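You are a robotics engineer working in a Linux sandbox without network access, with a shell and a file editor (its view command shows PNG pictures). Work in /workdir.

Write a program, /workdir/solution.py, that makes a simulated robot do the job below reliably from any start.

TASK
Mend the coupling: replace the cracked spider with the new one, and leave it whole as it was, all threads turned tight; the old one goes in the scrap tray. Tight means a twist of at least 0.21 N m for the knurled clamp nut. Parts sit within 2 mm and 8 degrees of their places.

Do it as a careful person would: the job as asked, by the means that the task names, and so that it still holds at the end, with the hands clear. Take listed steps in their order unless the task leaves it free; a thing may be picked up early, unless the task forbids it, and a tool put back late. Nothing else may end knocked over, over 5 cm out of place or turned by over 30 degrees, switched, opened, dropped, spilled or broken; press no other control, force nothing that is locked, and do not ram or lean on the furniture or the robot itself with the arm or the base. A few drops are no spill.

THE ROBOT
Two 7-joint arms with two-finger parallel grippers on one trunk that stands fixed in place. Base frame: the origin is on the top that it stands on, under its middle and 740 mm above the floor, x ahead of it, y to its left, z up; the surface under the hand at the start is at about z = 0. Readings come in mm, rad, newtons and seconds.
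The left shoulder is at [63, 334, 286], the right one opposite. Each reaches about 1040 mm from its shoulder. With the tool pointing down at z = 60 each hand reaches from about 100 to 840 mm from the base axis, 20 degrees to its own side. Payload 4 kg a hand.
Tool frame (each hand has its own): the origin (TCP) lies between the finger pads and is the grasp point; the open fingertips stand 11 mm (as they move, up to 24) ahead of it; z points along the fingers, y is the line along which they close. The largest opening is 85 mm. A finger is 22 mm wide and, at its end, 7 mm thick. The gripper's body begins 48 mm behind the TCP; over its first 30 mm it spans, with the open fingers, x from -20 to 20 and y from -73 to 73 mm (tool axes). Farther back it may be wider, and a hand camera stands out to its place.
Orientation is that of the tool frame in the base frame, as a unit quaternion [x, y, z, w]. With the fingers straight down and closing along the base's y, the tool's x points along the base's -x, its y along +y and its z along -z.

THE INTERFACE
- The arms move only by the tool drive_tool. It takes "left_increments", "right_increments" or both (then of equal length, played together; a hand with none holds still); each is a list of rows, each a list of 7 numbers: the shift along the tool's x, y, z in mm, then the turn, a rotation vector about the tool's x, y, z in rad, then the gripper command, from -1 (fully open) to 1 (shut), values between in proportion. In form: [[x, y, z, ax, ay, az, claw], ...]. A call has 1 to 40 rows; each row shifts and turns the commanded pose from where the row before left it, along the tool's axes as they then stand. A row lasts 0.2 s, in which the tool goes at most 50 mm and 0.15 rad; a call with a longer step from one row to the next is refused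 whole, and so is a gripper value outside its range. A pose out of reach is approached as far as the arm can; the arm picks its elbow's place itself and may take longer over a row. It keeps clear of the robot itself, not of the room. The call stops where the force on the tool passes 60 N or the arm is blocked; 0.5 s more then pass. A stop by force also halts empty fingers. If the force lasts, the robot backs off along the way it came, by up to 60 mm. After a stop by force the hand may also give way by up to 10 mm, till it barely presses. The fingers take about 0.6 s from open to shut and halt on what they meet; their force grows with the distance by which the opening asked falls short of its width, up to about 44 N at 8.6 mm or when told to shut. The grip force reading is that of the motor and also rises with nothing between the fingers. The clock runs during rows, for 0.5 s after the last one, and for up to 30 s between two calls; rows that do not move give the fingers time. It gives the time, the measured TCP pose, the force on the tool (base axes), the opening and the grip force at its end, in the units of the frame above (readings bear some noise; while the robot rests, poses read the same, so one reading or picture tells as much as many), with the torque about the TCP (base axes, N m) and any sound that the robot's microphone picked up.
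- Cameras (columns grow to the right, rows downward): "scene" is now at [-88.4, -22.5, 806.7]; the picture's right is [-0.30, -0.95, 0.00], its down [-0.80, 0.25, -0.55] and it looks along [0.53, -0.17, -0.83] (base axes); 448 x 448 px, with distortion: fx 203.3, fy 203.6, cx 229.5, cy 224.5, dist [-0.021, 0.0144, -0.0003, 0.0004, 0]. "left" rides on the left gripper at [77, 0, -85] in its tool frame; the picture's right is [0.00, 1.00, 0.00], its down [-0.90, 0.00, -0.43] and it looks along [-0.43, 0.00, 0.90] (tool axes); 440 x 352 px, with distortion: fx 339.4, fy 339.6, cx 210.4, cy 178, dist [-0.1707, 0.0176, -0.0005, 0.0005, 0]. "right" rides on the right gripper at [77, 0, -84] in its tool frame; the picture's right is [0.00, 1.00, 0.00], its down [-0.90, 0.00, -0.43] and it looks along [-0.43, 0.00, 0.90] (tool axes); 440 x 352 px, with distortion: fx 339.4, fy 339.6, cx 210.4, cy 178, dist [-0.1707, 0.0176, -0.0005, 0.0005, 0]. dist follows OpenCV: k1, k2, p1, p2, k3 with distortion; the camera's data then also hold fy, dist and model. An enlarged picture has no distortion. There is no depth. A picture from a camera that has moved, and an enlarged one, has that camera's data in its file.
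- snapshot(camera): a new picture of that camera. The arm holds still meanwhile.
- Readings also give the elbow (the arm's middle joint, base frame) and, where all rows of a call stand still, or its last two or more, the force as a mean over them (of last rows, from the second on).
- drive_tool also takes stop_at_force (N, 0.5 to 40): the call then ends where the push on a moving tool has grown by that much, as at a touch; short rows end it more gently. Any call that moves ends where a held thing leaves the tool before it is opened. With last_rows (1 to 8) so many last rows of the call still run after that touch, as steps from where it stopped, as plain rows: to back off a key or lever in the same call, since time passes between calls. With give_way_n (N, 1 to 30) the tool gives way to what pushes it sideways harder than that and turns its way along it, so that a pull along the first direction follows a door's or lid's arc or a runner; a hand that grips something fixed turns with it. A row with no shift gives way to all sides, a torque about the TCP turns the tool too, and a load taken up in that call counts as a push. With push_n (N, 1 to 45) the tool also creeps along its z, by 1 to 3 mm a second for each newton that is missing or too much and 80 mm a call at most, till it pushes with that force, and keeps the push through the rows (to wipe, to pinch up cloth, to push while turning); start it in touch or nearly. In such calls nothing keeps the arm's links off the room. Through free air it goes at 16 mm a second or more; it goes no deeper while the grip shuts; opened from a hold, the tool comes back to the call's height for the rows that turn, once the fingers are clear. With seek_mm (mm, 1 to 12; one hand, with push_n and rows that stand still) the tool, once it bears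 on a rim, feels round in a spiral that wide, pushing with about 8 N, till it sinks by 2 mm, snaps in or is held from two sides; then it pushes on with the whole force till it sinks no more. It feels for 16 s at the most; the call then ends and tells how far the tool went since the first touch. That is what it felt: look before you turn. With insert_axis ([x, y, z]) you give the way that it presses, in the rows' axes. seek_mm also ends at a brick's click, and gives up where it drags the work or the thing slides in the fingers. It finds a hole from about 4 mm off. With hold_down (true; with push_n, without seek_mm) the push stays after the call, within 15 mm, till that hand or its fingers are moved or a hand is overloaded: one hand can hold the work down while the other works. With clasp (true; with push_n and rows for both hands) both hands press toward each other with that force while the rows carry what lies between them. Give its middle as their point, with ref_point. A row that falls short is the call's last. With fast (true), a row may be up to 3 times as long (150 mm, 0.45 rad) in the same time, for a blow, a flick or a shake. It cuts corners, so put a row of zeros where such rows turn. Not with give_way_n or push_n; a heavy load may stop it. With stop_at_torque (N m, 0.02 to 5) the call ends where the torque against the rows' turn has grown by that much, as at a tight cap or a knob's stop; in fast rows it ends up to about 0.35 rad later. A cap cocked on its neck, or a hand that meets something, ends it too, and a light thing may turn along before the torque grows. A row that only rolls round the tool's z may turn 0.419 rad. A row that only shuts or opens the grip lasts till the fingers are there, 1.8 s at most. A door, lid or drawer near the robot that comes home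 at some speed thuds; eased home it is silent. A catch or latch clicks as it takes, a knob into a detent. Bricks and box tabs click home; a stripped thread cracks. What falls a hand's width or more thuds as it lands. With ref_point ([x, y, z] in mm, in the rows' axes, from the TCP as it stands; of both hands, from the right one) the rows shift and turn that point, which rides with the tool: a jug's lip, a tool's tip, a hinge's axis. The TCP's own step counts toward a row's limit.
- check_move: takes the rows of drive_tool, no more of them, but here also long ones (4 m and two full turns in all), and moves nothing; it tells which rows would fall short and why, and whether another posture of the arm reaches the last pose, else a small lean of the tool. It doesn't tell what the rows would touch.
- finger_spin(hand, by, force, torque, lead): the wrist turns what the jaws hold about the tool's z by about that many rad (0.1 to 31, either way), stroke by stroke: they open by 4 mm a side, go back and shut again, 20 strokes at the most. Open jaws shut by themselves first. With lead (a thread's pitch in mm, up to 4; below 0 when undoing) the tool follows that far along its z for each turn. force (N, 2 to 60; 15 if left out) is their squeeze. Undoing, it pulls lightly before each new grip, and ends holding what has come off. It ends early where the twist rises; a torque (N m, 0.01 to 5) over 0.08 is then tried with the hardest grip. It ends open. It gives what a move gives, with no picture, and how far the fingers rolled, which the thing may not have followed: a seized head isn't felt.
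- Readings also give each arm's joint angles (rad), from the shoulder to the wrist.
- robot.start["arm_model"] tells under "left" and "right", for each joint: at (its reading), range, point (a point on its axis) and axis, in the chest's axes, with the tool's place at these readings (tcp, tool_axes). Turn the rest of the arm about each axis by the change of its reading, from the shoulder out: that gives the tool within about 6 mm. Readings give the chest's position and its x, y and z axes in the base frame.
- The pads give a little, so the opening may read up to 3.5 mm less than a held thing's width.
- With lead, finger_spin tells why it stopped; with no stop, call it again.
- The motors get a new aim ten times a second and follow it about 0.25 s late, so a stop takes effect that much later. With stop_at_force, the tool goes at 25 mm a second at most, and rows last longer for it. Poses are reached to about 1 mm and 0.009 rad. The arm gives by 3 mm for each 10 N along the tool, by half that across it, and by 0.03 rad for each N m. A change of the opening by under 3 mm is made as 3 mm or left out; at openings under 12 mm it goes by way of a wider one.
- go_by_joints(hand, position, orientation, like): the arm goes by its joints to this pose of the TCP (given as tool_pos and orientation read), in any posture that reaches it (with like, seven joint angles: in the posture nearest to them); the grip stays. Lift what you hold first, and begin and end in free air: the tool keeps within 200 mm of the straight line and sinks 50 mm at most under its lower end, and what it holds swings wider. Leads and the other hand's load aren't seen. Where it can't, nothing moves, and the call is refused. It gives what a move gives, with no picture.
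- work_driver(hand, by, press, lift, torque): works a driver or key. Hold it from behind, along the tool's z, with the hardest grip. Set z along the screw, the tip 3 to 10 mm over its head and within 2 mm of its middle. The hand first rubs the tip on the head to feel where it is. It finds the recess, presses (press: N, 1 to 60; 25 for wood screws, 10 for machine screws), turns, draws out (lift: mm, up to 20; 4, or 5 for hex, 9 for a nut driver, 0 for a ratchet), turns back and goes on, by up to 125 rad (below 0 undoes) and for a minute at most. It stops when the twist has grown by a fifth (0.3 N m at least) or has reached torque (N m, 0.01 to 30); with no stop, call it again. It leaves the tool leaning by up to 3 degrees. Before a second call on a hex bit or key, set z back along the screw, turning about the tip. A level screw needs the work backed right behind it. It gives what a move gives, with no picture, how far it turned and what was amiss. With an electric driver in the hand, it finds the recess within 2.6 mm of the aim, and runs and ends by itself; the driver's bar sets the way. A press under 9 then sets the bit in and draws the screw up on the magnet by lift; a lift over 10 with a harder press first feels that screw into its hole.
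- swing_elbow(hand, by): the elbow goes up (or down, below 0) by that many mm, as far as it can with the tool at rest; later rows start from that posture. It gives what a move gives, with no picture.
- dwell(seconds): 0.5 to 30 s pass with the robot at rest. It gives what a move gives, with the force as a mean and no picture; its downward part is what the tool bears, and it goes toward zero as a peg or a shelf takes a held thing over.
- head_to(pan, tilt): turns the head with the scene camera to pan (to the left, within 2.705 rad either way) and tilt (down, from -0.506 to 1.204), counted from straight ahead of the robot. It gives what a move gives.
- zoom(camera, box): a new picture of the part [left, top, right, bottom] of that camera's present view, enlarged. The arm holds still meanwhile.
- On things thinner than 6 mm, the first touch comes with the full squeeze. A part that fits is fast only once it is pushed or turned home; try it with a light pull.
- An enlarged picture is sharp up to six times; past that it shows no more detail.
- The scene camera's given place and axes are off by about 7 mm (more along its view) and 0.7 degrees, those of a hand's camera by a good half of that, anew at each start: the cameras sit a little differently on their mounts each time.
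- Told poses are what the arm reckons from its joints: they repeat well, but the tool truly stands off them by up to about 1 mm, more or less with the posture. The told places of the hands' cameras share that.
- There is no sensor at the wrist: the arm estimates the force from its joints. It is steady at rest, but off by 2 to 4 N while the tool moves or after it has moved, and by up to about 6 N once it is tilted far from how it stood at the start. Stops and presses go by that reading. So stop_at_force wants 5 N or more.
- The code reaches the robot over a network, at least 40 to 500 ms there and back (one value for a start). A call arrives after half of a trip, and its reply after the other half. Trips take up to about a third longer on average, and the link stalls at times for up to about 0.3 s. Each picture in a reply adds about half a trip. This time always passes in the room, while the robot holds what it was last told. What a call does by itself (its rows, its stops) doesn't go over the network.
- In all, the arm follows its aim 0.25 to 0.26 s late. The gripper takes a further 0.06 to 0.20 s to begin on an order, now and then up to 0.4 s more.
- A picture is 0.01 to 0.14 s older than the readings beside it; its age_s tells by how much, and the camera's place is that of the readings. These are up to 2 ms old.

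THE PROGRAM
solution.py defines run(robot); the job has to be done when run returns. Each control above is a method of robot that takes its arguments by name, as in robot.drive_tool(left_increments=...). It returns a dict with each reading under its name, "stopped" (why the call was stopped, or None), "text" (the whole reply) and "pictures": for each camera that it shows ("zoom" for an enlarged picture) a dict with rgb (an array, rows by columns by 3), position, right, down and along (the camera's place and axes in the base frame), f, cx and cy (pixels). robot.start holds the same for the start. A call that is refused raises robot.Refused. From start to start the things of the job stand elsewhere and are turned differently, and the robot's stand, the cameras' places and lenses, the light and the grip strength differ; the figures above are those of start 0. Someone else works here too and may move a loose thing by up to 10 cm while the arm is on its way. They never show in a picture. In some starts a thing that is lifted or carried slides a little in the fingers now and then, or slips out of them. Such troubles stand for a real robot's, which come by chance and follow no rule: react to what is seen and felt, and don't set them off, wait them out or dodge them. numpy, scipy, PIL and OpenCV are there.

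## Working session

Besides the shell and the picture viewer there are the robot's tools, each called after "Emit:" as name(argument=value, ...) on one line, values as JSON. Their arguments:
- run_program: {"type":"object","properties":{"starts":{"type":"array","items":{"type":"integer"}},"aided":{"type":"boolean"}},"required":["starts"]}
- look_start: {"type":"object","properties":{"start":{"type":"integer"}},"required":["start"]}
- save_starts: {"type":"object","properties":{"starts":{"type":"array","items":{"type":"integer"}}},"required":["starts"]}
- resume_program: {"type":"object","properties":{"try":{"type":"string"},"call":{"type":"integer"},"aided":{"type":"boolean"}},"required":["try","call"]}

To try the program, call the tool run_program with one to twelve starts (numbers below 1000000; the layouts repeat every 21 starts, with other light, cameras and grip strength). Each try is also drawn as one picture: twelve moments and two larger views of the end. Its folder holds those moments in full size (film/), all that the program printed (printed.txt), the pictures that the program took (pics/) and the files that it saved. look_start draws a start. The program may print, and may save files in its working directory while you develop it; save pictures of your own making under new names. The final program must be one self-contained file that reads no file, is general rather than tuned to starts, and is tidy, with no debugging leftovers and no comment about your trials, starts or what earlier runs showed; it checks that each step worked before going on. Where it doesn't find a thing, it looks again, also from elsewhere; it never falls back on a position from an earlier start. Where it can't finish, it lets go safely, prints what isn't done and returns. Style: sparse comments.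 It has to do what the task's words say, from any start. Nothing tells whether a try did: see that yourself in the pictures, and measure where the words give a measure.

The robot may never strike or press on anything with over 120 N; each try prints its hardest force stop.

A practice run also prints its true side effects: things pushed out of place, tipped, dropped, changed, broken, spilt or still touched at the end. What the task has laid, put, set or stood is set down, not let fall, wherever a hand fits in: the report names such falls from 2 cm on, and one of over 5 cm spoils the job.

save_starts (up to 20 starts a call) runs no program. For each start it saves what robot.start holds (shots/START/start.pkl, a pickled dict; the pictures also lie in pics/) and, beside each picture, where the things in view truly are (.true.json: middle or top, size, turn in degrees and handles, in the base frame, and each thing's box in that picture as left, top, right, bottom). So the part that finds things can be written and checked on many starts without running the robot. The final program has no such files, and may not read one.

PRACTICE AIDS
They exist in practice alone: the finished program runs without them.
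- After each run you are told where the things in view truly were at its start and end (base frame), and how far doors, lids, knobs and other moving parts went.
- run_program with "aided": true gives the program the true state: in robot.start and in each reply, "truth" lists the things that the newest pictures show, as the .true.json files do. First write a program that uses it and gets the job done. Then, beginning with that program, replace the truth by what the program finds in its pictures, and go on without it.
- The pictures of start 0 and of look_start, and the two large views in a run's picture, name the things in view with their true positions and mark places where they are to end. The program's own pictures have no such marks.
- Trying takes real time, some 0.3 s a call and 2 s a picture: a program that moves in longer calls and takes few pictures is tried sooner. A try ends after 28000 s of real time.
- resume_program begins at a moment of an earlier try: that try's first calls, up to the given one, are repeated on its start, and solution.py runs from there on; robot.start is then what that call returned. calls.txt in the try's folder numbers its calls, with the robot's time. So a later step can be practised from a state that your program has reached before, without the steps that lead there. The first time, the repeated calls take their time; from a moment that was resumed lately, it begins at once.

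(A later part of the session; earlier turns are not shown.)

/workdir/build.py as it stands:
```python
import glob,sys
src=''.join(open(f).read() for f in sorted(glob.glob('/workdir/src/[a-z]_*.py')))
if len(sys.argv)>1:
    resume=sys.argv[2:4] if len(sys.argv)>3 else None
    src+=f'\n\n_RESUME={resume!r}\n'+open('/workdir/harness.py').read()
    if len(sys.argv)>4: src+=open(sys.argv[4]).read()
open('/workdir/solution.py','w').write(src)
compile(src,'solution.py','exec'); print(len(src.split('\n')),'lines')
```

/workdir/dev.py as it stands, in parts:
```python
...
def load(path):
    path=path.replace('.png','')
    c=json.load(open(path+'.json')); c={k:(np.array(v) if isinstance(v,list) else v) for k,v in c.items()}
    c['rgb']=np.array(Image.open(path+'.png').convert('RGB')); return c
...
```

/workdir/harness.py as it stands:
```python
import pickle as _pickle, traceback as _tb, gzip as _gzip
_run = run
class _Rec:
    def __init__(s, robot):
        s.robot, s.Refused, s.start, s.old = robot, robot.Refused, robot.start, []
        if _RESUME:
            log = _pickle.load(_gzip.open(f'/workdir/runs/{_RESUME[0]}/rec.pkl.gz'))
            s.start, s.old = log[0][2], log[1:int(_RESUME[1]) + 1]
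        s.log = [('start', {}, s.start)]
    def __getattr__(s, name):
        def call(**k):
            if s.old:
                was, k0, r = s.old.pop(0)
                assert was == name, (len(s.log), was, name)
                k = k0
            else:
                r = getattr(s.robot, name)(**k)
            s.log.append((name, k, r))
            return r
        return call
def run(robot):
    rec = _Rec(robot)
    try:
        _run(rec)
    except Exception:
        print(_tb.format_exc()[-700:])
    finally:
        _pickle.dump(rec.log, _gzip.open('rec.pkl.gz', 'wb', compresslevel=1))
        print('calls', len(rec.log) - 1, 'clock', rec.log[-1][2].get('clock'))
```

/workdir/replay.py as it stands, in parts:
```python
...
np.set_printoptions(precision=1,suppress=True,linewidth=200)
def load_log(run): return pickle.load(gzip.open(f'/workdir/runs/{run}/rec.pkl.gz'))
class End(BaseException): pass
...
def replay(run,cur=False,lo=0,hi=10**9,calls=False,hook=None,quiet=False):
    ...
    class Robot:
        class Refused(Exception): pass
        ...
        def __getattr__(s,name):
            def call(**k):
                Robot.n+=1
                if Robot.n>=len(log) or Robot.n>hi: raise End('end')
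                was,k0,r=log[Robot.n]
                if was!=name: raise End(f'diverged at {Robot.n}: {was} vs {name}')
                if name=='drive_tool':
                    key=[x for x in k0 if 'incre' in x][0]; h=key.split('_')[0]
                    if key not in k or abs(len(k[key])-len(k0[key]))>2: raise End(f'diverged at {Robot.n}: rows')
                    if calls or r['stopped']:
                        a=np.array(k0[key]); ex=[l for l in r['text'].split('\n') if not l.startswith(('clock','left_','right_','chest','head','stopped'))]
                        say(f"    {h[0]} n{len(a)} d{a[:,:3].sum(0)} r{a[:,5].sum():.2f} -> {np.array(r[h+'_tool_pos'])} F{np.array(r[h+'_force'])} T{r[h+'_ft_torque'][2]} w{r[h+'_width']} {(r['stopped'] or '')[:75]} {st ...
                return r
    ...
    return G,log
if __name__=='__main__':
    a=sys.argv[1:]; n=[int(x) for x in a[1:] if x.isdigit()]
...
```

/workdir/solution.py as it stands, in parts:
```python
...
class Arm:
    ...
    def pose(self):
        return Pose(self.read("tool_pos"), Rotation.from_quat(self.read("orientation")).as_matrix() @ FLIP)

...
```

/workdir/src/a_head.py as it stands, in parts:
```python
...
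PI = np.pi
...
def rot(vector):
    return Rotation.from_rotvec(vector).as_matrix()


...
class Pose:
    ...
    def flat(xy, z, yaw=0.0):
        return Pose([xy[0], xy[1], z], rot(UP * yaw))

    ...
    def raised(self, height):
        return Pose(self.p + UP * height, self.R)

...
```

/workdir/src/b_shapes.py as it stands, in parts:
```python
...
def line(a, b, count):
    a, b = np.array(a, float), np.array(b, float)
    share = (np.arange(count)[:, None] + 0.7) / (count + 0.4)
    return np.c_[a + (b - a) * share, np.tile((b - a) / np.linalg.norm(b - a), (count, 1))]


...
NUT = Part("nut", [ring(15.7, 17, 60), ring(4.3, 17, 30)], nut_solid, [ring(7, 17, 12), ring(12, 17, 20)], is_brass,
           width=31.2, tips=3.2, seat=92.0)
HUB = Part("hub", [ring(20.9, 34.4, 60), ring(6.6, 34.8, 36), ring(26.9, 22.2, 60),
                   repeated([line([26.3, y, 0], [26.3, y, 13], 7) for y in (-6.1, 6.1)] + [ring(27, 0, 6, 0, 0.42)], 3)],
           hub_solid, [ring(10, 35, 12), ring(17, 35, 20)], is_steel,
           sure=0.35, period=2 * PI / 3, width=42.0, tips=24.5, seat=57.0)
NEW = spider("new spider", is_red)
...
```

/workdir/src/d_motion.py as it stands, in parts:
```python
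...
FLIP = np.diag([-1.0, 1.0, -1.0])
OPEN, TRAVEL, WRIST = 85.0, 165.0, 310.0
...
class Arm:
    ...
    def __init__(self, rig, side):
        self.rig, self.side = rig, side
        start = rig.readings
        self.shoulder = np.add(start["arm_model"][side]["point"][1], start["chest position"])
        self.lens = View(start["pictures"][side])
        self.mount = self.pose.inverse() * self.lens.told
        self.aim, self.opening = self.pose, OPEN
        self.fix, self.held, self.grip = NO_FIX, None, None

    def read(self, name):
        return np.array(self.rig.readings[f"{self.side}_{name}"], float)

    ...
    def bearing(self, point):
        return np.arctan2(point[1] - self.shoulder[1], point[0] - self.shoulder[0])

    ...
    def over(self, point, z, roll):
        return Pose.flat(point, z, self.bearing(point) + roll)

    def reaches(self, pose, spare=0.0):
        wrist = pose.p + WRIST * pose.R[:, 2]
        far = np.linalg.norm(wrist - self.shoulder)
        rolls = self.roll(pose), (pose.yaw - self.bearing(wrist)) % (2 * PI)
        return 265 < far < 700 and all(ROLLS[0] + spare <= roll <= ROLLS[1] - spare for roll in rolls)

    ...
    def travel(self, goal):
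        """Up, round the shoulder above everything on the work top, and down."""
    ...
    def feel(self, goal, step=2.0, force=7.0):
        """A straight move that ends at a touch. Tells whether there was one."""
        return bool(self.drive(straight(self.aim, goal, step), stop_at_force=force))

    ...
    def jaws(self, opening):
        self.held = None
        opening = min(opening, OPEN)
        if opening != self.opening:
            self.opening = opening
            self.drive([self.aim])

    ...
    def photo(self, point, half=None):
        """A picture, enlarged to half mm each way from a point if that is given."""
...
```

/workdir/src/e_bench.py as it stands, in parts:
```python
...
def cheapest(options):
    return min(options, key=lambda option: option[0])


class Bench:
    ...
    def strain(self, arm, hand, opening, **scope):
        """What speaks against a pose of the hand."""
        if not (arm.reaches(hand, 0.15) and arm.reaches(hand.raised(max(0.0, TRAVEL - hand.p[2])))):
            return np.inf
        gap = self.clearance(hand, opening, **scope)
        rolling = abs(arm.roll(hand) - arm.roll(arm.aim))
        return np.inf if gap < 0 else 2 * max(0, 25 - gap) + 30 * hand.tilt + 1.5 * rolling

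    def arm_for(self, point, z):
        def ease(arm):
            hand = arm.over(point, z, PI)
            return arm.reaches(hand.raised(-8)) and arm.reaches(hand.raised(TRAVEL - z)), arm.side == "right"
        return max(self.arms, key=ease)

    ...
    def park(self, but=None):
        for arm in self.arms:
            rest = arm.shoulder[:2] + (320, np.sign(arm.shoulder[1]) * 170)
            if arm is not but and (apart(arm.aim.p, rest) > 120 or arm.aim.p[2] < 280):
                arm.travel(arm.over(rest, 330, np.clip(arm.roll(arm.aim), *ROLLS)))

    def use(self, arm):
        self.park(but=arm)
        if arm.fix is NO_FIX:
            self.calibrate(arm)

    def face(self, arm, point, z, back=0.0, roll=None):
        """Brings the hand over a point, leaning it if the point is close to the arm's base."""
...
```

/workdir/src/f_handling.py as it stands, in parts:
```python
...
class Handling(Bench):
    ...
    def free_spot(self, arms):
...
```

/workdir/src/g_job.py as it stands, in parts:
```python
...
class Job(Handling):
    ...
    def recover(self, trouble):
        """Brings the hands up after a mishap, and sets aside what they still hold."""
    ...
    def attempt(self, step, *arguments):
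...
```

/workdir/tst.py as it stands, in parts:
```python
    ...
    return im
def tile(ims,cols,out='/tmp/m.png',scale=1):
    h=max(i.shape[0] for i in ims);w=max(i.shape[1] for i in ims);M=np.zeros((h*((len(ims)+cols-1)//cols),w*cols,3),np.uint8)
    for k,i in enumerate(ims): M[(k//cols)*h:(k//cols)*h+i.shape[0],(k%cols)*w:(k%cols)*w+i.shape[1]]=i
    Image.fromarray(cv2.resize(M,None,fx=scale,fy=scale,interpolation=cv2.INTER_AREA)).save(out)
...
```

```bash
cd /workdir && for r in 22 30 26 24; do echo == $r; python3 replay.py 011_start$r > /tmp/r$r.txt; grep -v 'rated nut' /tmp/r$r.txt | grep -B3 -A12 'TROUBLE' | grep -v -E '^Trouble|recover|fetch|screw_on|put_on' | cut -c1-160; done
```

```text
== 22
 92     0   best_grasp -> (right, [ 244.9 -144.5  103.6] y-174.0 t0.0)
 95   193 lift right
 96   196     r n12 d[  0.    0.  -50.9] r0.00 -> [ 245.  -143.5  154.2] F[-1.2 -1.1 -2.7] T-0.13 w0.0 stopped in row 12 (right hand): the held thing left the t
 96   196 !!! TROUBLE in lift: the hub slipped out of the fingers
 98   199 take_off hub
 98   199 find hub
101     0   locate hub -> ([ 247.1 -143.2   62. ] y96.6 t0.0, 0.66) TRUE [245.0, -145.0, 75.0] y-84.0 t0
103     0   refine hub -> ([ 243.3 -144.3   55.8] y-84.5 t1.2, 0.76) TRUE [245.0, -145.0, 75.0] y-84.0 t0
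103     0 pick hub right
103     0   best_grasp -> (right, [ 242.9 -145.2  102.3] y-174.5 t1.2)
106     0   refine hub -> ([ 245.2 -143.8   56.9] y-85.7 t0.6, 0.77) TRUE [245.0, -145.0, 75.0] y-84.0 t0
106     0   best_grasp -> (right, [ 244.8 -144.   103.5] y-175.7 t0.6)
109   214 lift right
111   218 set_aside right
== 30
 82   201   free_spot -> [290. -39.]
 82   201 set_down right ([290. -39.   0.] y0.0 t0.0) _
 83   204     r n18 d[-124.3   20.8   98.8] r1.39 -> [243.7 -38.2 164.5] F[-2.8  0.8 -1. ] T0.07 w0.0 stopped in row 10 (right hand): the held thing left the to
 83   204 !!! TROUBLE in set_down: the nut slipped out of the fingers
 84   205 take_off nut
 84   205 find nut
 87     0   locate nut -> ([290.3 -54.4   0. ] y0.0 t0.0, 0.79) TRUE [291.0, -55.0, 9.0] y114.0 t180
 89     0   refine nut -> ([292.2 -55.3  -4.6] y-0.0 t0.7, 0.81) TRUE [291.0, -55.0, 9.0] y114.0 t180
 89     0 take_off hub
 89     0 pick hub right
 89     0   best_grasp -> (right, [160.8 -53.9 103.6] y-117.1 t0.0)
 92     0   refine hub -> ([160.9 -54.3  57. ] y-27.7 t0.0, 0.84) TRUE [160.0, -54.0, 75.0] y-27.0 t0
 92     0   best_grasp -> (right, [160.9 -54.3 103.6] y-117.7 t0.0)
 95   227 lift right
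--
147     0   best_grasp -> (right, [160.8  86.6  46.6] y-105.3 t0.0)
150   344 lift right
152   347     r n4 d[  0.1   0.1 -88.1] r0.00 -> [161.1  86.4  80.3] F[-1.4 -0.5  0.5] T-0.08 w0.0 stopped in row 1 (right hand): the held thing left the tool; 
152   347 !!! TROUBLE in lift: the hub slipped out of the fingers
154   353 pick hub right
154   353 find hub
157     0   locate hub -> ([153.5 107.8   0. ] y74.3 t0.0, 0.57) TRUE [152.0, 108.0, 18.0] y-19.0 t0
159     0   refine hub -> ([153.5 107.3   0. ] y-19.3 t0.0, 0.72) TRUE [152.0, 108.0, 18.0] y-19.0 t0
159     0   best_grasp -> (right, [153.5 107.3  46.6] y-109.3 t0.0)
162     0   refine hub -> ([153.3 107.5   0. ] y-18.8 t0.0, 0.77) TRUE [152.0, 108.0, 18.0] y-19.0 t0
162     0   best_grasp -> (right, [153.3 107.5  46.6] y-108.8 t0.0)
165   373 lift right
== 26
159     0   best_grasp -> (right, [443.  -27.   46.6] y-165.0 t0.0)
162     0   refine hub -> ([442.9 -22.   -0. ] y-74.7 t0.0, 0.88) TRUE [444.0, -14.0, 18.0] y-72.0 t0
162     0   best_grasp -> (right, [442.9 -22.   46.6] y-164.7 t0.0)
165   305 !!! TROUBLE in pick: the fingers missed the hub
167   312 pick hub right
167   312   best_grasp -> (right, [442.9 -22.   46.6] y-164.7 t0.0)
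170     0   refine hub -> ([437.    9.1  18.7] y-63.4 t44.4, 0.27) TRUE [447.0, 51.0, 18.0] y-68.0 t0
170     0 find hub
173     0   locate hub -> ([446.2  52.8   0. ] y82.4 t0.0, 0.81) TRUE [447.0, 51.0, 18.0] y-68.0 t0
175     0   refine hub -> ([446.1  52.    0. ] y-68.8 t0.0, 0.72) TRUE [447.0, 51.0, 18.0] y-68.0 t0
175     0   best_grasp -> (right, [446.1  52.   46.6] y-158.8 t0.0)
178     0   refine hub -> ([446.   51.8   0. ] y-68.7 t0.0, 0.83) TRUE [447.0, 51.0, 18.0] y-68.0 t0
== 24
```

```bash
cd /workdir && cat > /tmp/pics.py <<'E'
import gzip,pickle,sys,numpy as np,cv2
from PIL import Image
def pic(run,n,cache={}):
    if run not in cache: cache[run]=pickle.load(gzip.open(f'/workdir/runs/{run}/rec.pkl.gz'))
    return list(cache[run][n][2]['pictures'].values())[-1]
def tile(ims,cols,out='/tmp/m.png',scale=1):
    h=max(i.shape[0] for i in ims);w=max(i.shape[1] for i in ims);M=np.zeros((h*((len(ims)+cols-1)//cols),w*cols,3),np.uint8)
    for k,i in enumerate(ims): M[(k//cols)*h:(k//cols)*h+i.shape[0],(k%cols)*w:(k%cols)*w+i.shape[1]]=i
    Image.fromarray(cv2.resize(M,None,fx=scale,fy=scale,interpolation=cv2.INTER_AREA)).save(out)
if __name__=='__main__':
    ims=[]
    for a in sys.argv[3:]:
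        run,n=a.split(':'); im=np.array(pic(run,int(n))['rgb'],np.uint8).copy(); cv2.putText(im,a,(3,14),0,0.45,(0,255,255),1); ims.append(im)
    tile(ims,int(sys.argv[1]),scale=float(sys.argv[2]))
E
grep 'refine nut' /tmp/r30.txt | cut -c1-130; python3 /tmp/pics.py 3 1 011_start30:89 010_start6:196 011_start35:205 011_start35:211 011_start35:203 010_start6:203
```

```text
 17     0   refine nut -> ([160.8 -53.9  92. ] y-57.1 t0.0, 0.97) TRUE [160.0, -54.0, 100.0] y-87.0 t0
 89     0   refine nut -> ([292.2 -55.3  -4.6] y-0.0 t0.7, 0.81) TRUE [291.0, -55.0, 9.0] y114.0 t180
179     0   refine nut -> ([292.  -54.9  -4.6] y-0.0 t0.7, 0.78) TRUE [291.0, -55.0, 9.0] y114.0 t180
186     0   refine nut -> ([144.6 -86.1 116.7] y18.1 t0.5, 0.75) TRUE [144.0, -86.0, 131.0] y132.0 t180
```

View /tmp/m.png

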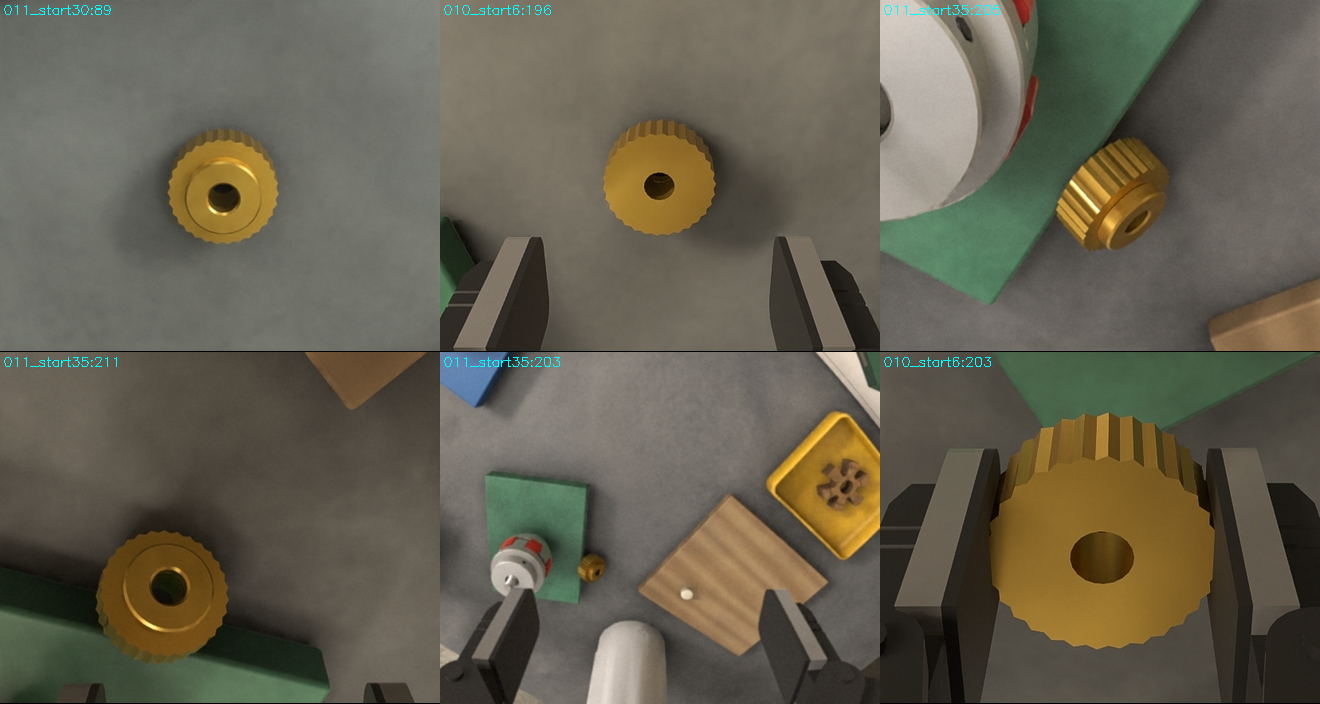

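```bash
cd /workdir && tail -12 /tmp/r24.txt | cut -c1-170; python3 replay.py 011_start28 105 125 | grep -v 'rated nut' | cut -c1-170; python3 replay.py 011_start26 calls 160 166 | cut -c1-150
```

```text
149     0   refine new spider -> ([ 387.4 -214.9    0. ] y60.3 t0.0, 0.99) TRUE [386.0, -215.0, 8.0] y-30.0 t0
149     0   best_grasp -> (right, [ 387.4 -214.9   22.6] y-149.7 t0.0)
152   300 lift right
154   303 slide_on right [..] 54.00
156     0   refine new spider -> ([ 239.1 -182.2  117.1] y102.5 t0.1, 0.95) TRUE [238.0, -182.0, 125.0] y13.0 t0
156     0   grip [  0.6   0.6 -23.3] y-150.3 t0.1
157     0   refine lower hub -> ([ 249.7 -146.6    1.4] y-47.5 t0.7, 0.90) TRUE [249.0, -149.0, 52.0] y-47.0 t0
160   315     r n31 d[-0.3  0.  58.1] r-0.00 -> [ 249.4 -146.1   87.4] F[-2.1 -1.  -0.1] T0.09 w56.0 stopped in row 26 (right hand): the force on the tool changed by as m
162   318     r n10 d[-0.   0.  16.6] r0.00 -> [ 250.  -145.7   89.7] F[-0.9  0.6  1.7] T0.0 w56.0 stopped in row 4 (right hand): the force on the tool changed by as much
164   320     r n11 d[-0.   0.  18.9] r0.00 -> [ 249.1 -146.    88.8] F[-0.1  0.6  1.7] T-0.04 w56.0 stopped in row 5 (right hand): the force on the tool changed by as mu
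166   322     r n10 d[-0.  0. 18.] r0.00 -> [ 249.3 -145.7   90.4] F[-2.  -0.5  0.9] T-0.04 w56.0 stopped in row 3 (right hand): the force on the tool changed by as much 
diverged at 167: rows
107     0   refine cracked spider -> ([ 359.2 -157.8   54. ] y-7.7 t0.0, 0.77) TRUE [360.0, -158.0, 62.0] y-38.0 t0
107     0   rated lower hub -> ([ 359.1 -157.9    0. ] y-37.7 t0.0, 0.93) TRUE [359.0, -157.0, 52.0] y-38.0 t0
107     0   best_grasp -> (right, [ 359.2 -157.8   76.6] y-97.7 t0.0)
110   228 lift right
112   232 find_tray right
114     0   locate scrap tray -> ([ 457.2 -364.2    0. ] y90.1 t0.0, 0.60) TRUE [440.0, -365.0, 13.0] y-90.0 t0
114     0 set_down right ([ 457.2 -364.2    4. ] y90.1 t0.0) _
116     0   refine cracked spider -> ([ 457.3 -364.1   36.7] y-44.8 t0.1, 0.96) TRUE [458.0, -364.0, 45.0] y-75.0 t0
116     0   grip [  0.7   0.4 -29.4] y90.2 t0.3
119   246     r n9 d[-0.1  0.  15. ] r0.00 -> [ 457.8 -362.9   33.4] F[0.4 0.3 0.6] T0.06 w56.1 stopped in row 8 (right hand): the force on the tool changed by as much as
122     0   refine cracked spider -> ([ 460.6 -364.1    4. ] y-45.0 t0.0, 0.96) TRUE [461.0, -364.0, 12.0] y-75.0 t0
122     0 put_on new spider
122     0 fetch new spider right
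122     0 pick new spider right
122     0 find new spider
125     0   locate new spider -> ([ 233.8 -406.1   14. ] y22.1 t0.0, 0.95) TRUE [233.0, -407.0, 20.0] y52.0 t0
end
160   297     r n1 d[0. 0. 0.] r0.00 -> [ 351.1 -156.1  150.1] F[ 0.9 -1.4 -0.7] T0.09 w59.9  ["right joints allow a turn about the tool's z of: [3.31
161   301     r n13 d[  63.5 -143.2   48.5] r-0.82 -> [442.6 -26.8 100.8] F[0.4 0.6 0.4] T0.12 w59.9  ["right joints allow a turn about the tool's z o
162     0   refine hub -> ([442.9 -22.   -0. ] y-74.7 t0.0, 0.88) TRUE [444.0, -14.0, 18.0] y-72.0 t0
162     0   best_grasp -> (right, [442.9 -22.   46.6] y-164.7 t0.0)
163   302     r n3 d[ 1.4 -4.8 36.1] r-0.00 -> [442.1 -21.2  64.9] F[-0.5  0.6 -0.2] T-0.01 w59.9  ["right joints allow a turn about the tool's z of: 
164   304     r n6 d[ 0.3  0.5 18.4] r0.00 -> [443.  -22.1  46.6] F[ 0.  -1.3  0.3] T0.12 w59.9  ["right joints allow a turn about the tool's z of: [3
165   305     r n1 d[0. 0. 0.] r0.00 -> [443.  -22.2  46.5] F[ 0.  -1.4  0.4] T0.12 w0.0  ["right joints allow a turn about the tool's z of: [3.491, -
165   305 !!! TROUBLE in pick: the fingers missed the hub
Trouble: the fingers missed the hub.
165   305 recover _
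166   307     r n1 d[0. 0. 0.] r0.00 -> [443.  -22.2  46.5] F[ 0.2 -1.3  0.4] T0.11 w45.6  ["right joints allow a turn about the tool's z of: [3.491, 
end
```

```bash
cd /workdir && cp -r src src_v1 && python3 - <<'E'
s=open('harness.py').read()
s=s.replace("""                r = getattr(s.robot, name)(**k)
""","""                try:
                    r = getattr(s.robot, name)(**k)
                except s.Refused as e:
                    s.log.append((name, k, {'refused': str(e)}))
                    raise
""")
open('harness.py','w').write(s)
s=open('replay.py').read()
s=s.replace("""                if name=='drive_tool':""","""                if 'refused' in r: raise Robot.Refused(r['refused'])
                if name=='drive_tool':""")
open('replay.py','w').write(s)
s=open('build.py').read()
s=s.replace("resume=sys.argv[2:4] if len(sys.argv)>3 else None","resume=sys.argv[2:4] if len(sys.argv)>3 and sys.argv[2]!='-' else None")
open('build.py','w').write(s)
E
cat > x_drop.py <<'E'

def _run(robot):
    job = Job(robot)
    rng = np.random.default_rng(int(abs(robot.start['right_tool_pos'][0]) * 10))
    for arm in job.arms:
        rest = arm.shoulder[:2] + (320, np.sign(arm.shoulder[1]) * 170)
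        goal = arm.over(rest, 330, PI)
        s = -np.sign(arm.shoulder[1])
        job.rig.call('go_by_joints', hand=arm.side, position=goal.p.tolist(), orientation=Rotation.from_matrix(goal.R @ FLIP).as_quat().tolist(),
                     like=[float(s * arm.bearing(rest)), 0.15, 0, 1.55, 0, 1.45, 0])
        arm.aim = arm.pose
    for rows in ([[0, 0, 30, 0, 0, 0, -1]], [[0, 0, 30, 0, 0, 0, -1], [-600, 0, 0, 0, 0, 0, -1]], [[0, 0, 0, 0, 0, 3.0, -1], [0, 0, 0, 0, 0, 2.0, -1]], [[300, 0, 0, 0, 0, 0, -1]]):
        job.rig.call('check_move', right_increments=rows)
    for step in [(job.survey,), (job.take_off, NUT), (job.take_off, HUB)]:
        job.attempt(*step)
    names = {NUT: 'knurled clamp nut', HUB: 'upper coupling hub', NEW: 'new spider'}
    place = {}
    def note():
        for t in job.rig.readings.get('truth', []):
            for part, n in names.items():
                if t['name'] == n: place[part] = np.array(t['centre'])
    job.park()
    job.rig.call('snapshot', camera='scene'); note()
    for k in range(15):
        part = [NUT, HUB, NEW, NUT, HUB][k % 5]
        try:
            c = place[part]
            if c[2] < -5 or c[0] > job.top.back - 30: continue
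            arm = job.arm_for(c, 30)
            if not arm.reaches(arm.over(c, 30, PI)): continue
            job.known.clear()
            job.use(arm)
            arm.jaws(OPEN if part is not NUT else 55)
            cost, hand = cheapest((job.strain(arm, h, arm.opening) + rng.uniform(0, 5), h) for h in [arm.over(c, max(c[2] + 14, 27), r) for r in np.arange(0.9, 5.4, 0.3)])
            if cost == np.inf: continue
            arm.travel(hand.raised(50)); arm.feel(hand, step=4.0); arm.jaws(0.0)
            arm.line(arm.aim.raised(60))
            job.known = {p: Pose.flat(x, 0) for p, x in place.items() if p is not part}
            spot = job.free_spot([arm]); job.known.clear()
            spot = spot + (job.stand.p[:2] - spot) * rng.uniform(0, 0.4)
            hand = arm.over(spot, rng.uniform(130, 170), rng.uniform(2, 4.3)) * Pose([0, 0, 0], rot([rng.uniform(-.1, .1), rng.uniform(-0.6, 0.6), 0]))
            arm.travel(hand); arm.jaws(OPEN)
            job.park()
            job.rig.call('snapshot', camera='scene'); note()
            c = place[part]
            arm = job.arm_for(c, 150); job.use(arm); arm.jaws(OPEN)
            if job.face(arm, c + rng.normal(0, 20, 3), 260, back=-35): arm.photo(c); note()
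            c = place[part]
            for roll in rng.uniform(1, 2.6) + np.array([0, 2.2]):
                if job.face(arm, c + rng.normal(0, 4, 3), 150, roll=roll): arm.photo(c + rng.normal(0, 3, 3), 50); note()
        except Trouble as e:
            print(k, str(e)[:40])
            try: job.recover(e)
            except Trouble: pass
E
python3 build.py dev - - x_drop.py
```

```text
1493 lines
```

Emit:
run_program(starts=[33,29,34,30,25,39], aided=true)

```text
start 33: the program ran to its end; ended at 654 s after 271 calls; force stops 0; side effects: jc nut was dropped, not set down; picture: runs/012_start33/film.png
truly, at the start (base frame, mm): coupling stand middle [369.0, -156.0, 52.0], turned -34.0 degrees; new spider middle [218.0, -372.0, 20.0], turned 144.0 degrees; upper coupling hub middle [369.0, -156.0, 74.0], turned 26.0 degrees; knurled clamp nut middle [369.0, -156.0, 100.0], turned -34.0 degrees; cracked spider middle [369.0, -156.0, 62.0], turned -34.0 degrees; scrap top [440.0, -365.0, 4.0], turned -90.0 degrees; limiter leaflet middle [609.0, 185.0, 133.0], turned -90.0 degrees; scrap tray middle [440.0, -365.0, 13.0], turned -90.0 degrees; coupling leaflet middle [609.0, -285.0, 133.0], turned -90.0 degrees; parts board middle [215.0, -355.0, 10.0], turned -89.0 degrees; limiter stand middle [320.0, 60.0, 40.0], turned -90.0 degrees; pressure plate middle [425.0, 220.0, 27.0], turned -55.0 degrees; plate sprocket middle [335.0, 220.0, 27.0], turned -90.0 degrees; knurled adjusting nut middle [425.0, 310.0, 20.0], turned -90.0 degrees
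truly, at the end (base frame, mm): 
8 the right arm did not get where it shoul
14 the right arm did not get where it shoul
calls 271 clock 654.0

start 29: the program ran to its end; ended at 625 s after 256 calls; force stops 0; side effects: none; picture: runs/012_start29/film.png
truly, at the start (base frame, mm): coupling stand middle [191.0, 16.0, 52.0], turned -133.0 degrees; new spider middle [345.0, 45.0, 8.0], turned 12.0 degrees; upper coupling hub middle [191.0, 16.0, 74.0], turned -73.0 degrees; knurled clamp nut middle [191.0, 16.0, 100.0], turned -133.0 degrees; cracked spider middle [191.0, 16.0, 62.0], turned -133.0 degrees; scrap top [390.0, -215.0, 4.0], turned -90.0 degrees; coupling leaflet middle [559.0, -135.0, 133.0], turned -90.0 degrees; scrap tray middle [390.0, -215.0, 13.0], turned -90.0 degrees; limiter stand middle [270.0, 210.0, 40.0], turned -90.0 degrees; limiter leaflet middle [559.0, 335.0, 133.0], turned -90.0 degrees; parts board middle [225.0, -215.0, 10.0], turned -90.0 degrees; pressure plate middle [375.0, 370.0, 27.0], turned -55.0 degrees; plate sprocket middle [285.0, 370.0, 27.0], turned -90.0 degrees; friction lining middle [195.0, 370.0, 26.0], turned -90.0 degrees
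truly, at the end (base frame, mm): coupling stand middle [191.0, 16.0, 52.0], turned -133.0 degrees; new spider middle [156.0, 108.0, 8.0], turned -71.0 degrees; upper coupling hub middle [440.0, -37.0, 18.0], turned 133.0 degrees; knurled clamp nut middle [55.0, 27.0, 16.0], turned 28.0 degrees; cracked spider middle [191.0, 17.0, 62.0], turned -133.0 degrees; scrap top [390.0, -215.0, 4.0], turned -90.0 degrees; coupling leaflet middle [559.0, -135.0, 133.0], turned -90.0 degrees; scrap tray middle [390.0, -215.0, 13.0], turned -90.0 degrees; parts board middle [229.0, -199.0, 10.0], turned -92.0 degrees; knurled adjusting nut middle [375.0, 460.0, 20.0], turned -90.0 degrees; friction lining middle [285.0, 460.0, 26.0], turned -90.0 degrees; limiter stand middle [270.0, 210.0, 40.0], turned -90.0 degrees; pressure plate middle [375.0, 370.0, 27.0], turned -55.0 degrees; plate sprocket middle [285.0, 370.0, 27.0], turned -90.0 degrees; limiter leaflet middle [559.0, 335.0, 133.0], turned -90.0 degrees; parts board middle [285.0, 415.0, 14.0], turned -90.0 degrees
0 the left arm did not get where it should
1 the right arm did not get where it shoul
4 the right arm did not get where it shoul
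6 the right arm did not get where it shoul
calls 256 clock None

start 34: the program ran to its end; ended at 674 s after 282 calls; force stops 0; side effects: jc hub was dropped, not set down; jc nut was dropped, not set down; picture: runs/012_start34/film.png
truly, at the start (base frame, mm): coupling stand middle [404.0, -124.0, 52.0], turned -97.0 degrees; new spider middle [330.0, -321.0, 20.0], turned 135.0 degrees; upper coupling hub middle [404.0, -124.0, 74.0], turned -37.0 degrees; knurled clamp nut middle [404.0, -124.0, 100.0], turned -97.0 degrees; cracked spider middle [404.0, -124.0, 62.0], turned -97.0 degrees; scrap top [440.0, -365.0, 4.0], turned -90.0 degrees; coupling leaflet middle [610.0, -289.0, 133.0], turned -90.0 degrees; limiter stand middle [320.0, 60.0, 40.0], turned -90.0 degrees; scrap tray middle [440.0, -365.0, 13.0], turned -90.0 degrees; limiter leaflet middle [609.0, 185.0, 133.0], turned -90.0 degrees; pressure plate middle [425.0, 220.0, 27.0], turned -55.0 degrees; plate sprocket middle [335.0, 220.0, 27.0], turned -90.0 degrees; parts board middle [246.0, -352.0, 10.0], turned -117.0 degrees; friction lining middle [245.0, 220.0, 26.0], turned -90.0 degrees; parts board middle [335.0, 265.0, 14.0], turned -90.0 degrees
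truly, at the end (base frame, mm): 
6 the left arm did not get where it should
12 the right arm did not get where it shoul
14 the right arm did not get where it shoul
calls 282 clock 673.5

start 30: the program ran to its end; ended at 488 s after 182 calls; force stops 0; side effects: none; picture: runs/012_start30/film.png
truly, at the start (base frame, mm): coupling stand middle [160.0, -54.0, 52.0], turned -87.0 degrees; new spider middle [404.0, -6.0, 8.0], turned 47.0 degrees; upper coupling hub middle [160.0, -54.0, 74.0], turned -27.0 degrees; knurled clamp nut middle [160.0, -54.0, 100.0], turned -87.0 degrees; scrap top [440.0, -265.0, 4.0], turned -90.0 degrees; limiter leaflet middle [609.0, 285.0, 133.0], turned -90.0 degrees; scrap tray middle [440.0, -265.0, 13.0], turned -90.0 degrees; coupling leaflet middle [610.0, -206.0, 133.0], turned -89.0 degrees; parts board middle [275.0, -265.0, 10.0], turned -90.0 degrees; limiter stand middle [320.0, 160.0, 40.0], turned -90.0 degrees; pressure plate middle [425.0, 320.0, 27.0], turned -55.0 degrees; plate sprocket middle [335.0, 320.0, 27.0], turned -90.0 degrees
truly, at the end (base frame, mm): coupling stand middle [160.0, -54.0, 52.0], turned -87.0 degrees; new spider middle [259.0, -31.0, 8.0], turned -70.0 degrees; upper coupling hub middle [493.0, 128.0, 18.0], turned -3.0 degrees; cracked spider middle [160.0, -54.0, 62.0], turned -87.0 degrees; scrap top [440.0, -265.0, 4.0], turned -90.0 degrees; limiter stand middle [320.0, 160.0, 40.0], turned -90.0 degrees; parts board middle [275.0, -265.0, 10.0], turned -90.0 degrees; friction lining middle [335.0, 410.0, 26.0], turned -90.0 degrees; knurled adjusting nut middle [425.0, 410.0, 20.0], turned -90.0 degrees; scrap tray middle [440.0, -265.0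, 13.0], turned -90.0 degrees; bronze centre bush middle [245.0, 410.0, 27.0], turned -90.0 degrees; parts board middle [335.0, 365.0, 14.0], turned -90.0 degrees; pressure plate middle [425.0, 320.0, 27.0], turned -55.0 degrees; plate sprocket middle [335.0, 320.0, 27.0], turned -90.0 degrees; friction lining middle [245.0, 320.0, 26.0], turned -90.0 degrees; wooden mallet middle [530.0, 585.0, 30.0], turned -2.0 degrees
calls 182 clock None

start 25: the program ran to its end; ended at 746 s after 281 calls; force stops 0; side effects: none; picture: runs/012_start25/film.png
truly, at the start (base frame, mm): coupling stand middle [371.0, -155.0, 52.0], turned -115.0 degrees; new spider middle [209.0, -443.0, 20.0], turned -88.0 degrees; upper coupling hub middle [371.0, -155.0, 74.0], turned -55.0 degrees; knurled clamp nut middle [371.0, -155.0, 100.0], turned -115.0 degrees; scrap top [440.0, -365.0, 4.0], turned -90.0 degrees; limiter leaflet middle [609.0, 185.0, 133.0], turned -90.0 degrees; coupling leaflet middle [612.0, -288.0, 133.0], turned -89.0 degrees; limiter stand middle [320.0, 60.0, 40.0], turned -90.0 degrees; pressure plate middle [425.0, 220.0, 27.0], turned -55.0 degrees; parts board middle [259.0, -412.0, 10.0], turned -77.0 degrees; scrap tray middle [440.0, -365.0, 13.0], turned -90.0 degrees; plate sprocket middle [335.0, 220.0, 27.0], turned -90.0 degrees
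truly, at the end (base frame, mm): coupling stand middle [371.0, -155.0, 52.0], turned -115.0 degrees; new spider middle [209.0, -443.0, 20.0], turned -88.0 degrees; upper coupling hub middle [283.0, -290.0, 25.0], turned -146.0 degrees; knurled clamp nut middle [286.0, -124.0, 9.0], turned 66.0 degrees; cracked spider middle [372.0, -155.0, 62.0], turned -115.0 degrees; scrap top [440.0, -366.0, 4.0], turned -90.0 degrees; parts board middle [259.0, -412.0, 10.0], turned -78.0 degrees; scrap tray middle [440.0, -366.0, 13.0], turned -90.0 degrees; coupling leaflet middle [612.0, -288.0, 133.0], turned -89.0 degrees; limiter stand middle [320.0, 60.0, 40.0], turned -90.0 degrees
10 the right arm did not get where it shoul
14 the left arm did not get where it should
calls 281 clock 746.0

start 39: the program ran to its end; ended at 676 s after 246 calls; force stops 0; side effects: none; picture: runs/012_start39/film.png
truly, at the start (base frame, mm): coupling stand middle [186.0, 110.0, 52.0], turned -102.0 degrees; new spider middle [236.0, -134.0, 17.0], turned 79.0 degrees; upper coupling hub middle [186.0, 110.0, 74.0], turned -42.0 degrees; knurled clamp nut middle [186.0, 110.0, 100.0], turned -102.0 degrees; scrap top [335.0, 107.0, 4.0], turned 90.0 degrees; limiter leaflet middle [559.0, 435.0, 133.0], turned -90.0 degrees; coupling leaflet middle [543.0, -80.0, 133.0], turned -93.0 degrees; pressure plate middle [375.0, 470.0, 27.0], turned -55.0 degrees; limiter stand middle [270.0, 310.0, 40.0], turned -90.0 degrees; parts board middle [322.0, -162.0, 10.0], turned -98.0 degrees; plate sprocket middle [285.0, 470.0, 27.0], turned -90.0 degrees; scrap tray middle [335.0, 107.0, 13.0], turned 90.0 degrees; knurled adjusting nut middle [375.0, 560.0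, 20.0], turned -90.0 degrees; parts board middle [285.0, 515.0, 14.0], turned -90.0 degrees; friction lining middle [285.0, 560.0, 26.0], turned -90.0 degrees
truly, at the end (base frame, mm): 
7 the right arm did not get where it shoul
12 the right arm did not get where it shoul
calls 246 clock None
```

```bash
cd /workdir && python3 - <<'E'
import gzip,pickle,numpy as np,glob
np.set_printoptions(precision=2,suppress=True,linewidth=200)
log=pickle.load(gzip.open('runs/012_start33/rec.pkl.gz'))
for n in range(1,7):
    name,k,r=log[n]
    print(n,name,{a:b for a,b in k.items() if a!='orientation'})
    if name=='check_move': print('   ',{a:(b if a!='pictures' else list(b)) for a,b in r.items() if a!='truth'})
    else: h=k['hand']; print('   ',r.get('clock'),r.get(h+'_joint angles'),r.get(h+'_tool_pos'),r.get('stopped'),r.get('refused'))
for run in sorted(glob.glob('runs/012*')):
    log=pickle.load(gzip.open(run+'/rec.pkl.gz'))
    last=None
    for n,(name,k,r) in enumerate(log):
        if 'refused' in r: print(run[9:],n,r['refused'][:100]); continue
        if name=='drive_tool':
            ex=[l for l in r['text'].split('\n') if 'out of reach' in l]
            if ex or (r['stopped'] and 'changed by as much' not in r['stopped']):
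                h=[x for x in k if 'incre' in x][0].split('_')[0]
                print(run[9:],n,h,np.array(r[h+'_tool_pos']),np.array(r[h+'_joint angles']),(r['stopped'] or '')[:70],ex[0][55:170] if ex else '')
E
```

```text
1 go_by_joints {'hand': 'right', 'position': [385.1, -498.5, 330.0], 'like': [-0.48833395105640554, 0.15, 0, 1.55, 0, 1.45, 0]}
    7.8 [-0.473, 0.136, 0.01, 1.637, -0.002, 1.365, -0.005] [384.6, -498.5, 329.8] None None
2 go_by_joints {'hand': 'left', 'position': [382.5, 504.8, 330.0], 'like': [-0.48833395105640554, 0.15, 0, 1.55, 0, 1.45, 0]}
    15.6 [-0.503, 0.14, -0.003, 1.632, 0.002, 1.37, 0.012] [381.9, 504.9, 329.9] None None
3 check_move {'right_increments': [[0, 0, 30, 0, 0, 0, -1]]}
    {'stopped': None, 'text': 'every row is in reach', 'every row is in reach': '', 'pictures': []}
4 check_move {'right_increments': [[0, 0, 30, 0, 0, 0, -1], [-600, 0, 0, 0, 0, 0, -1]]}
    {'stopped': None, 'text': "right hand would fall short: row 2 (row 2: the arm would meet the robot's body; short by 296.0 mm and 0.0 rad; another posture of the arm reaches the last pose)", 'right hand would fall short': "row 2 (row 2: the arm would meet the robot's body; short by 296.0 mm and 0.0 rad; another posture of the arm reaches the last pose)", 'pictures': []}
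5 check_move {'right_increments': [[0, 0, 0, 0, 0, 3.0, -1], [0, 0, 0, 0, 0, 2.0, -1]]}
    {'stopped': None, 'text': 'right hand would fall short: row 2 (row 2: joint 6, 7 at its end (1 is at the shoulder); short by 2.0 mm and 0.768 rad; another posture of the arm reaches the last pose)', 'right hand would fall short': 'row 2 (row 2: joint 6, 7 at its end (1 is at the shoulder); short by 2.0 mm and 0.768 rad; another posture of the arm reaches the last pose)', 'pictures': []}
6 check_move {'right_increments': [[300, 0, 0, 0, 0, 0, -1]]}
    {'stopped': None, 'text': 'right hand would fall short: row 1 (row 1: joint 4, 6 at its end (1 is at the shoulder); short by 20.0 mm and 0.0 rad; no clear posture reaches the last pose from here; it does with the tool turned by [-0.122, -0.227, 0.0] rad about the base axes)', 'right hand would fall short': 'row 1 (row 1: joint 4, 6 at its end (1 is at the shoulder); short by 20.0 mm and 0.0 rad; no clear posture reaches the last pose from here; it does with the tool turned by [-0.122, -0.227, 0.0] rad about the base axes)', 'pictures': []}
start25 214 right [314.2 -85.5  41.1] [ 0.    1.03 -1.24  2.14  1.24  1.03  0.18] stopped in row 1 (right hand): the held thing left the tool; the comma 
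start25 246 right [314.5 -84.4  84.5] [-0.06  1.1  -1.48  2.1   1.2   1.26  0.17] stopped in row 3 (right hand): the held thing left the tool; the comma 
start25 280 left [ 312.8 -265.   331.1] [ 1.17  1.06  0.04  0.02 -0.04  2.05 -0.74]  n: row 36 (row 36: joint 4, 6 at its end (1 is at the shoulder); short by 23.0 mm and 0.035 rad)
start29 136 left [ 131.  -200.3  165.7] [ 1.1   0.74 -0.62  1.38  0.45  1.16  0.92]  n: row 6 (row 6: the arm would meet the other arm; short by 0.0 mm and 0.122 rad)
start29 150 right [124.1 227.  165.4] [ 1.5   0.71  0.1   1.28 -0.07  1.15 -1.4 ]  an: row 4 (row 4: the arm would meet the other arm; short by 0.0 mm and 0.07 rad)
start29 182 right [126.1 229.1 165.1] [ 1.35  0.73 -0.19  1.27  0.14  1.16 -2.3 ]  an: row 20 (row 20: the arm would meet the other arm; short by 6.0 mm and 0.035 rad)
start29 208 right [121.6 235.  260.4] [ 1.28  0.7  -0.4   1.05  0.26  1.44 -1.7 ]  an: row 6 (row 6: the arm would meet the other arm; short by 4.0 mm and 0.017 rad)
start33 203 right [299.7 -75.   85.7] [ 0.08  0.77 -1.11  2.11  0.95  0.88  1.02] stopped in row 3 (right hand): the held thing left the tool; the comma 
start33 271 right [431.2 -64.2 291.4] [0.8  0.82 0.27 0.84 0.   2.05 0.49]  an: row 5 (row 5: joint 6 at its end (1 is at the shoulder); short by 22.0 mm and 0.0 rad)
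start34 216 left [ 233.5 -229.3   91.9] [ 1.34  0.85  0.14  1.27 -0.13  1.03 -1.56] stopped in row 3 (left hand): the held thing left the tool; the comman 
start34 272 right [ 318.1 -140.4   84.2] [-0.22  1.19 -1.61  2.2   1.24  1.38  0.64] stopped in row 3 (right hand): the held thing left the tool; the comma 
start34 281 right [265.5 -84.4 165.7] [-0.06  0.41 -1.5   2.53  1.44  0.78 -1.79]  an: row 24 (row 24: joint 4 at its end (1 is at the shoulder); short by 4.0 mm and 0.105 rad)
start39 190 right [ 237.1 -134.    77.1] [ 0.15  0.54 -0.91  2.39  0.86  0.57 -0.74] stopped in row 3 (right hand): the held thing left the tool; the comma 
start39 228 right [ 236.2 -134.8   81.1] [-0.02  0.75 -1.26  2.38  1.07  0.83 -0.4 ] stopped in row 3 (right hand): the held thing left the tool; the comma 
```

```bash
cd /workdir && cat > /tmp/mkdata.py <<'E'
import gzip,pickle,numpy as np,glob,sys
sys.path.insert(0,'/workdir')
from replay import replay,load_log
names={'knurled clamp nut':'NUT','upper coupling hub':'HUB','new spider':'NEW'}
out=[]
for run in sorted(glob.glob('/workdir/runs/012*')):
    run=run.split('/')[-1]
    log=load_log(run)
    src=open(f'/workdir/runs/{run}/solution.py').read()
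    G={'__name__':'sol'}; exec(compile(src,'sol','exec'),G)
    class End(BaseException): pass
    class Robot:
        class Refused(Exception): pass
        start=log[0][2]; n=0
        def __getattr__(s,name):
            def call(**k):
                Robot.n+=1
                if Robot.n>=len(log): raise End()
                was,k0,r=log[Robot.n]; assert was==name,(Robot.n,was,name)
                if 'refused' in r: raise Robot.Refused(r['refused'])
                return r
            return call
    photo=G['Arm'].photo
    def ph(s,point,half=None):
        v=photo(s,point,half)
        f=sys._getframe(1)
        if f.f_code.co_name=='_run':
            part=f.f_locals['part']; nm=f.f_locals['names'][part]; r=log[Robot.n][2]
            t=[x for x in r['truth'] if x['name']==nm]
            pic=list(r['pictures'].values())[-1]
            out.append(dict(run=run,n=Robot.n,k=f.f_locals['k'],part=names[nm],half=half,point=np.array(point),pic=pic,fix=(s.fix.p,s.fix.R),hand=(s.pose.p,s.pose.R),width=s.width,truth=t[0] if t else None,stand=(f.f_locals['job'].stand.p,f.f_locals['job'].stand.R)))
        return v
    G['Arm'].photo=ph
    G['print']=lambda *a:None
    try: G['_run'](Robot())
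    except End: pass
pickle.dump(out,open('/workdir/drops.pkl','wb'))
last=None
for d in out:
    if (d['run'],d['k'])!=last and d['truth']: print(d['run'][9:],d['k'],d['part'],d['truth']['centre'],d['truth']['tilt'],end=' | '); last=(d['run'],d['k'])
print(len(out))
E
time python3 /tmp/mkdata.py
```

```text
25 0 NUT [296.0, -50.0, 9.0] 180 | 25 3 NUT [296.0, -50.0, 9.0] 180 | 25 4 HUB [279.0, -166.0, 21.0] 171 | 25 5 NUT [314.0, -85.0, 9.0] 180 | 25 6 HUB [196.0, -221.0, 18.0] 0 | 25 8 NUT [314.0, -84.0, 9.0] 180 | 25 9 HUB [364.0, -308.0, 29.0] 35 | 25 13 NUT [286.0, -124.0, 9.0] 0 | 29 0 NUT [132.0, -205.0, 16.0] 90 | 29 1 HUB [122.0, 233.0, 18.0] 0 | 29 3 NUT [252.0, -69.0, 12.0] 29 | 29 7 NEW [154.0, 104.0, 8.0] 180 | 29 12 NEW [156.0, 106.0, 8.0] 180 | 29 14 HUB [440.0, -37.0, 18.0] 180 | 30 0 NUT [536.0, 34.0, 9.0] 0 | 30 1 HUB [493.0, 128.0, 18.0] 180 | 30 2 NEW [290.0, -48.0, 8.0] 0 | 30 7 NEW [259.0, -39.0, 8.0] 0 | 30 12 NEW [259.0, -31.0, 8.0] 0 | 33 0 NUT [453.0, -80.0, 9.0] 180 | 33 1 HUB [423.0, -3.0, 18.0] 0 | 33 3 NUT [300.0, -75.0, 9.0] 180 | 34 0 NUT [315.0, -130.0, 9.0] 0 | 34 1 HUB [257.0, -64.0, 18.0] 0 | 34 2 NEW [438.0, 23.0, 8.0] 0 | 34 3 NUT [317.0, -242.0, 9.0] 0 | 34 4 HUB [234.0, -230.0, 18.0] 180 | 34 5 NUT [307.0, -30.0, 13.0] 34 | 34 7 NEW [317.0, -141.0, 8.0] 0 | 34 9 HUB [199.0, -41.0, 18.0] 180 | 39 0 NUT [121.0, -11.0, 9.0] 180 | 149
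real	0m28.817s
user	0m26.977s
sys	0m0.852s
```

```bash
cd /workdir && cat > /tmp/v1.py <<'E'
import pickle,numpy as np,cv2,sys
sys.path.insert(0,'/tmp')
from pics import tile
D=pickle.load(open('/workdir/drops.pkl','rb'))
print(sum(1 for d in D if not d['truth']),'without truth')
sel=[(i,d) for i,d in enumerate(D) if d['half'] and d['truth'] and d['truth']['tilt'] not in (0,) and not (d['truth']['tilt']==180 and d['part']!='HUB')]
ims=[]
for i,d in sel[:20]:
    im=np.array(d['pic']['rgb'],np.uint8).copy(); cv2.putText(im,f"{i} {d['part']} t{d['truth']['tilt']}",(3,20),0,0.7,(0,255,255),2); ims.append(im)
tile(ims,5,scale=0.7)
E
python3 /tmp/v1.py
```

```text
58 without truth
```

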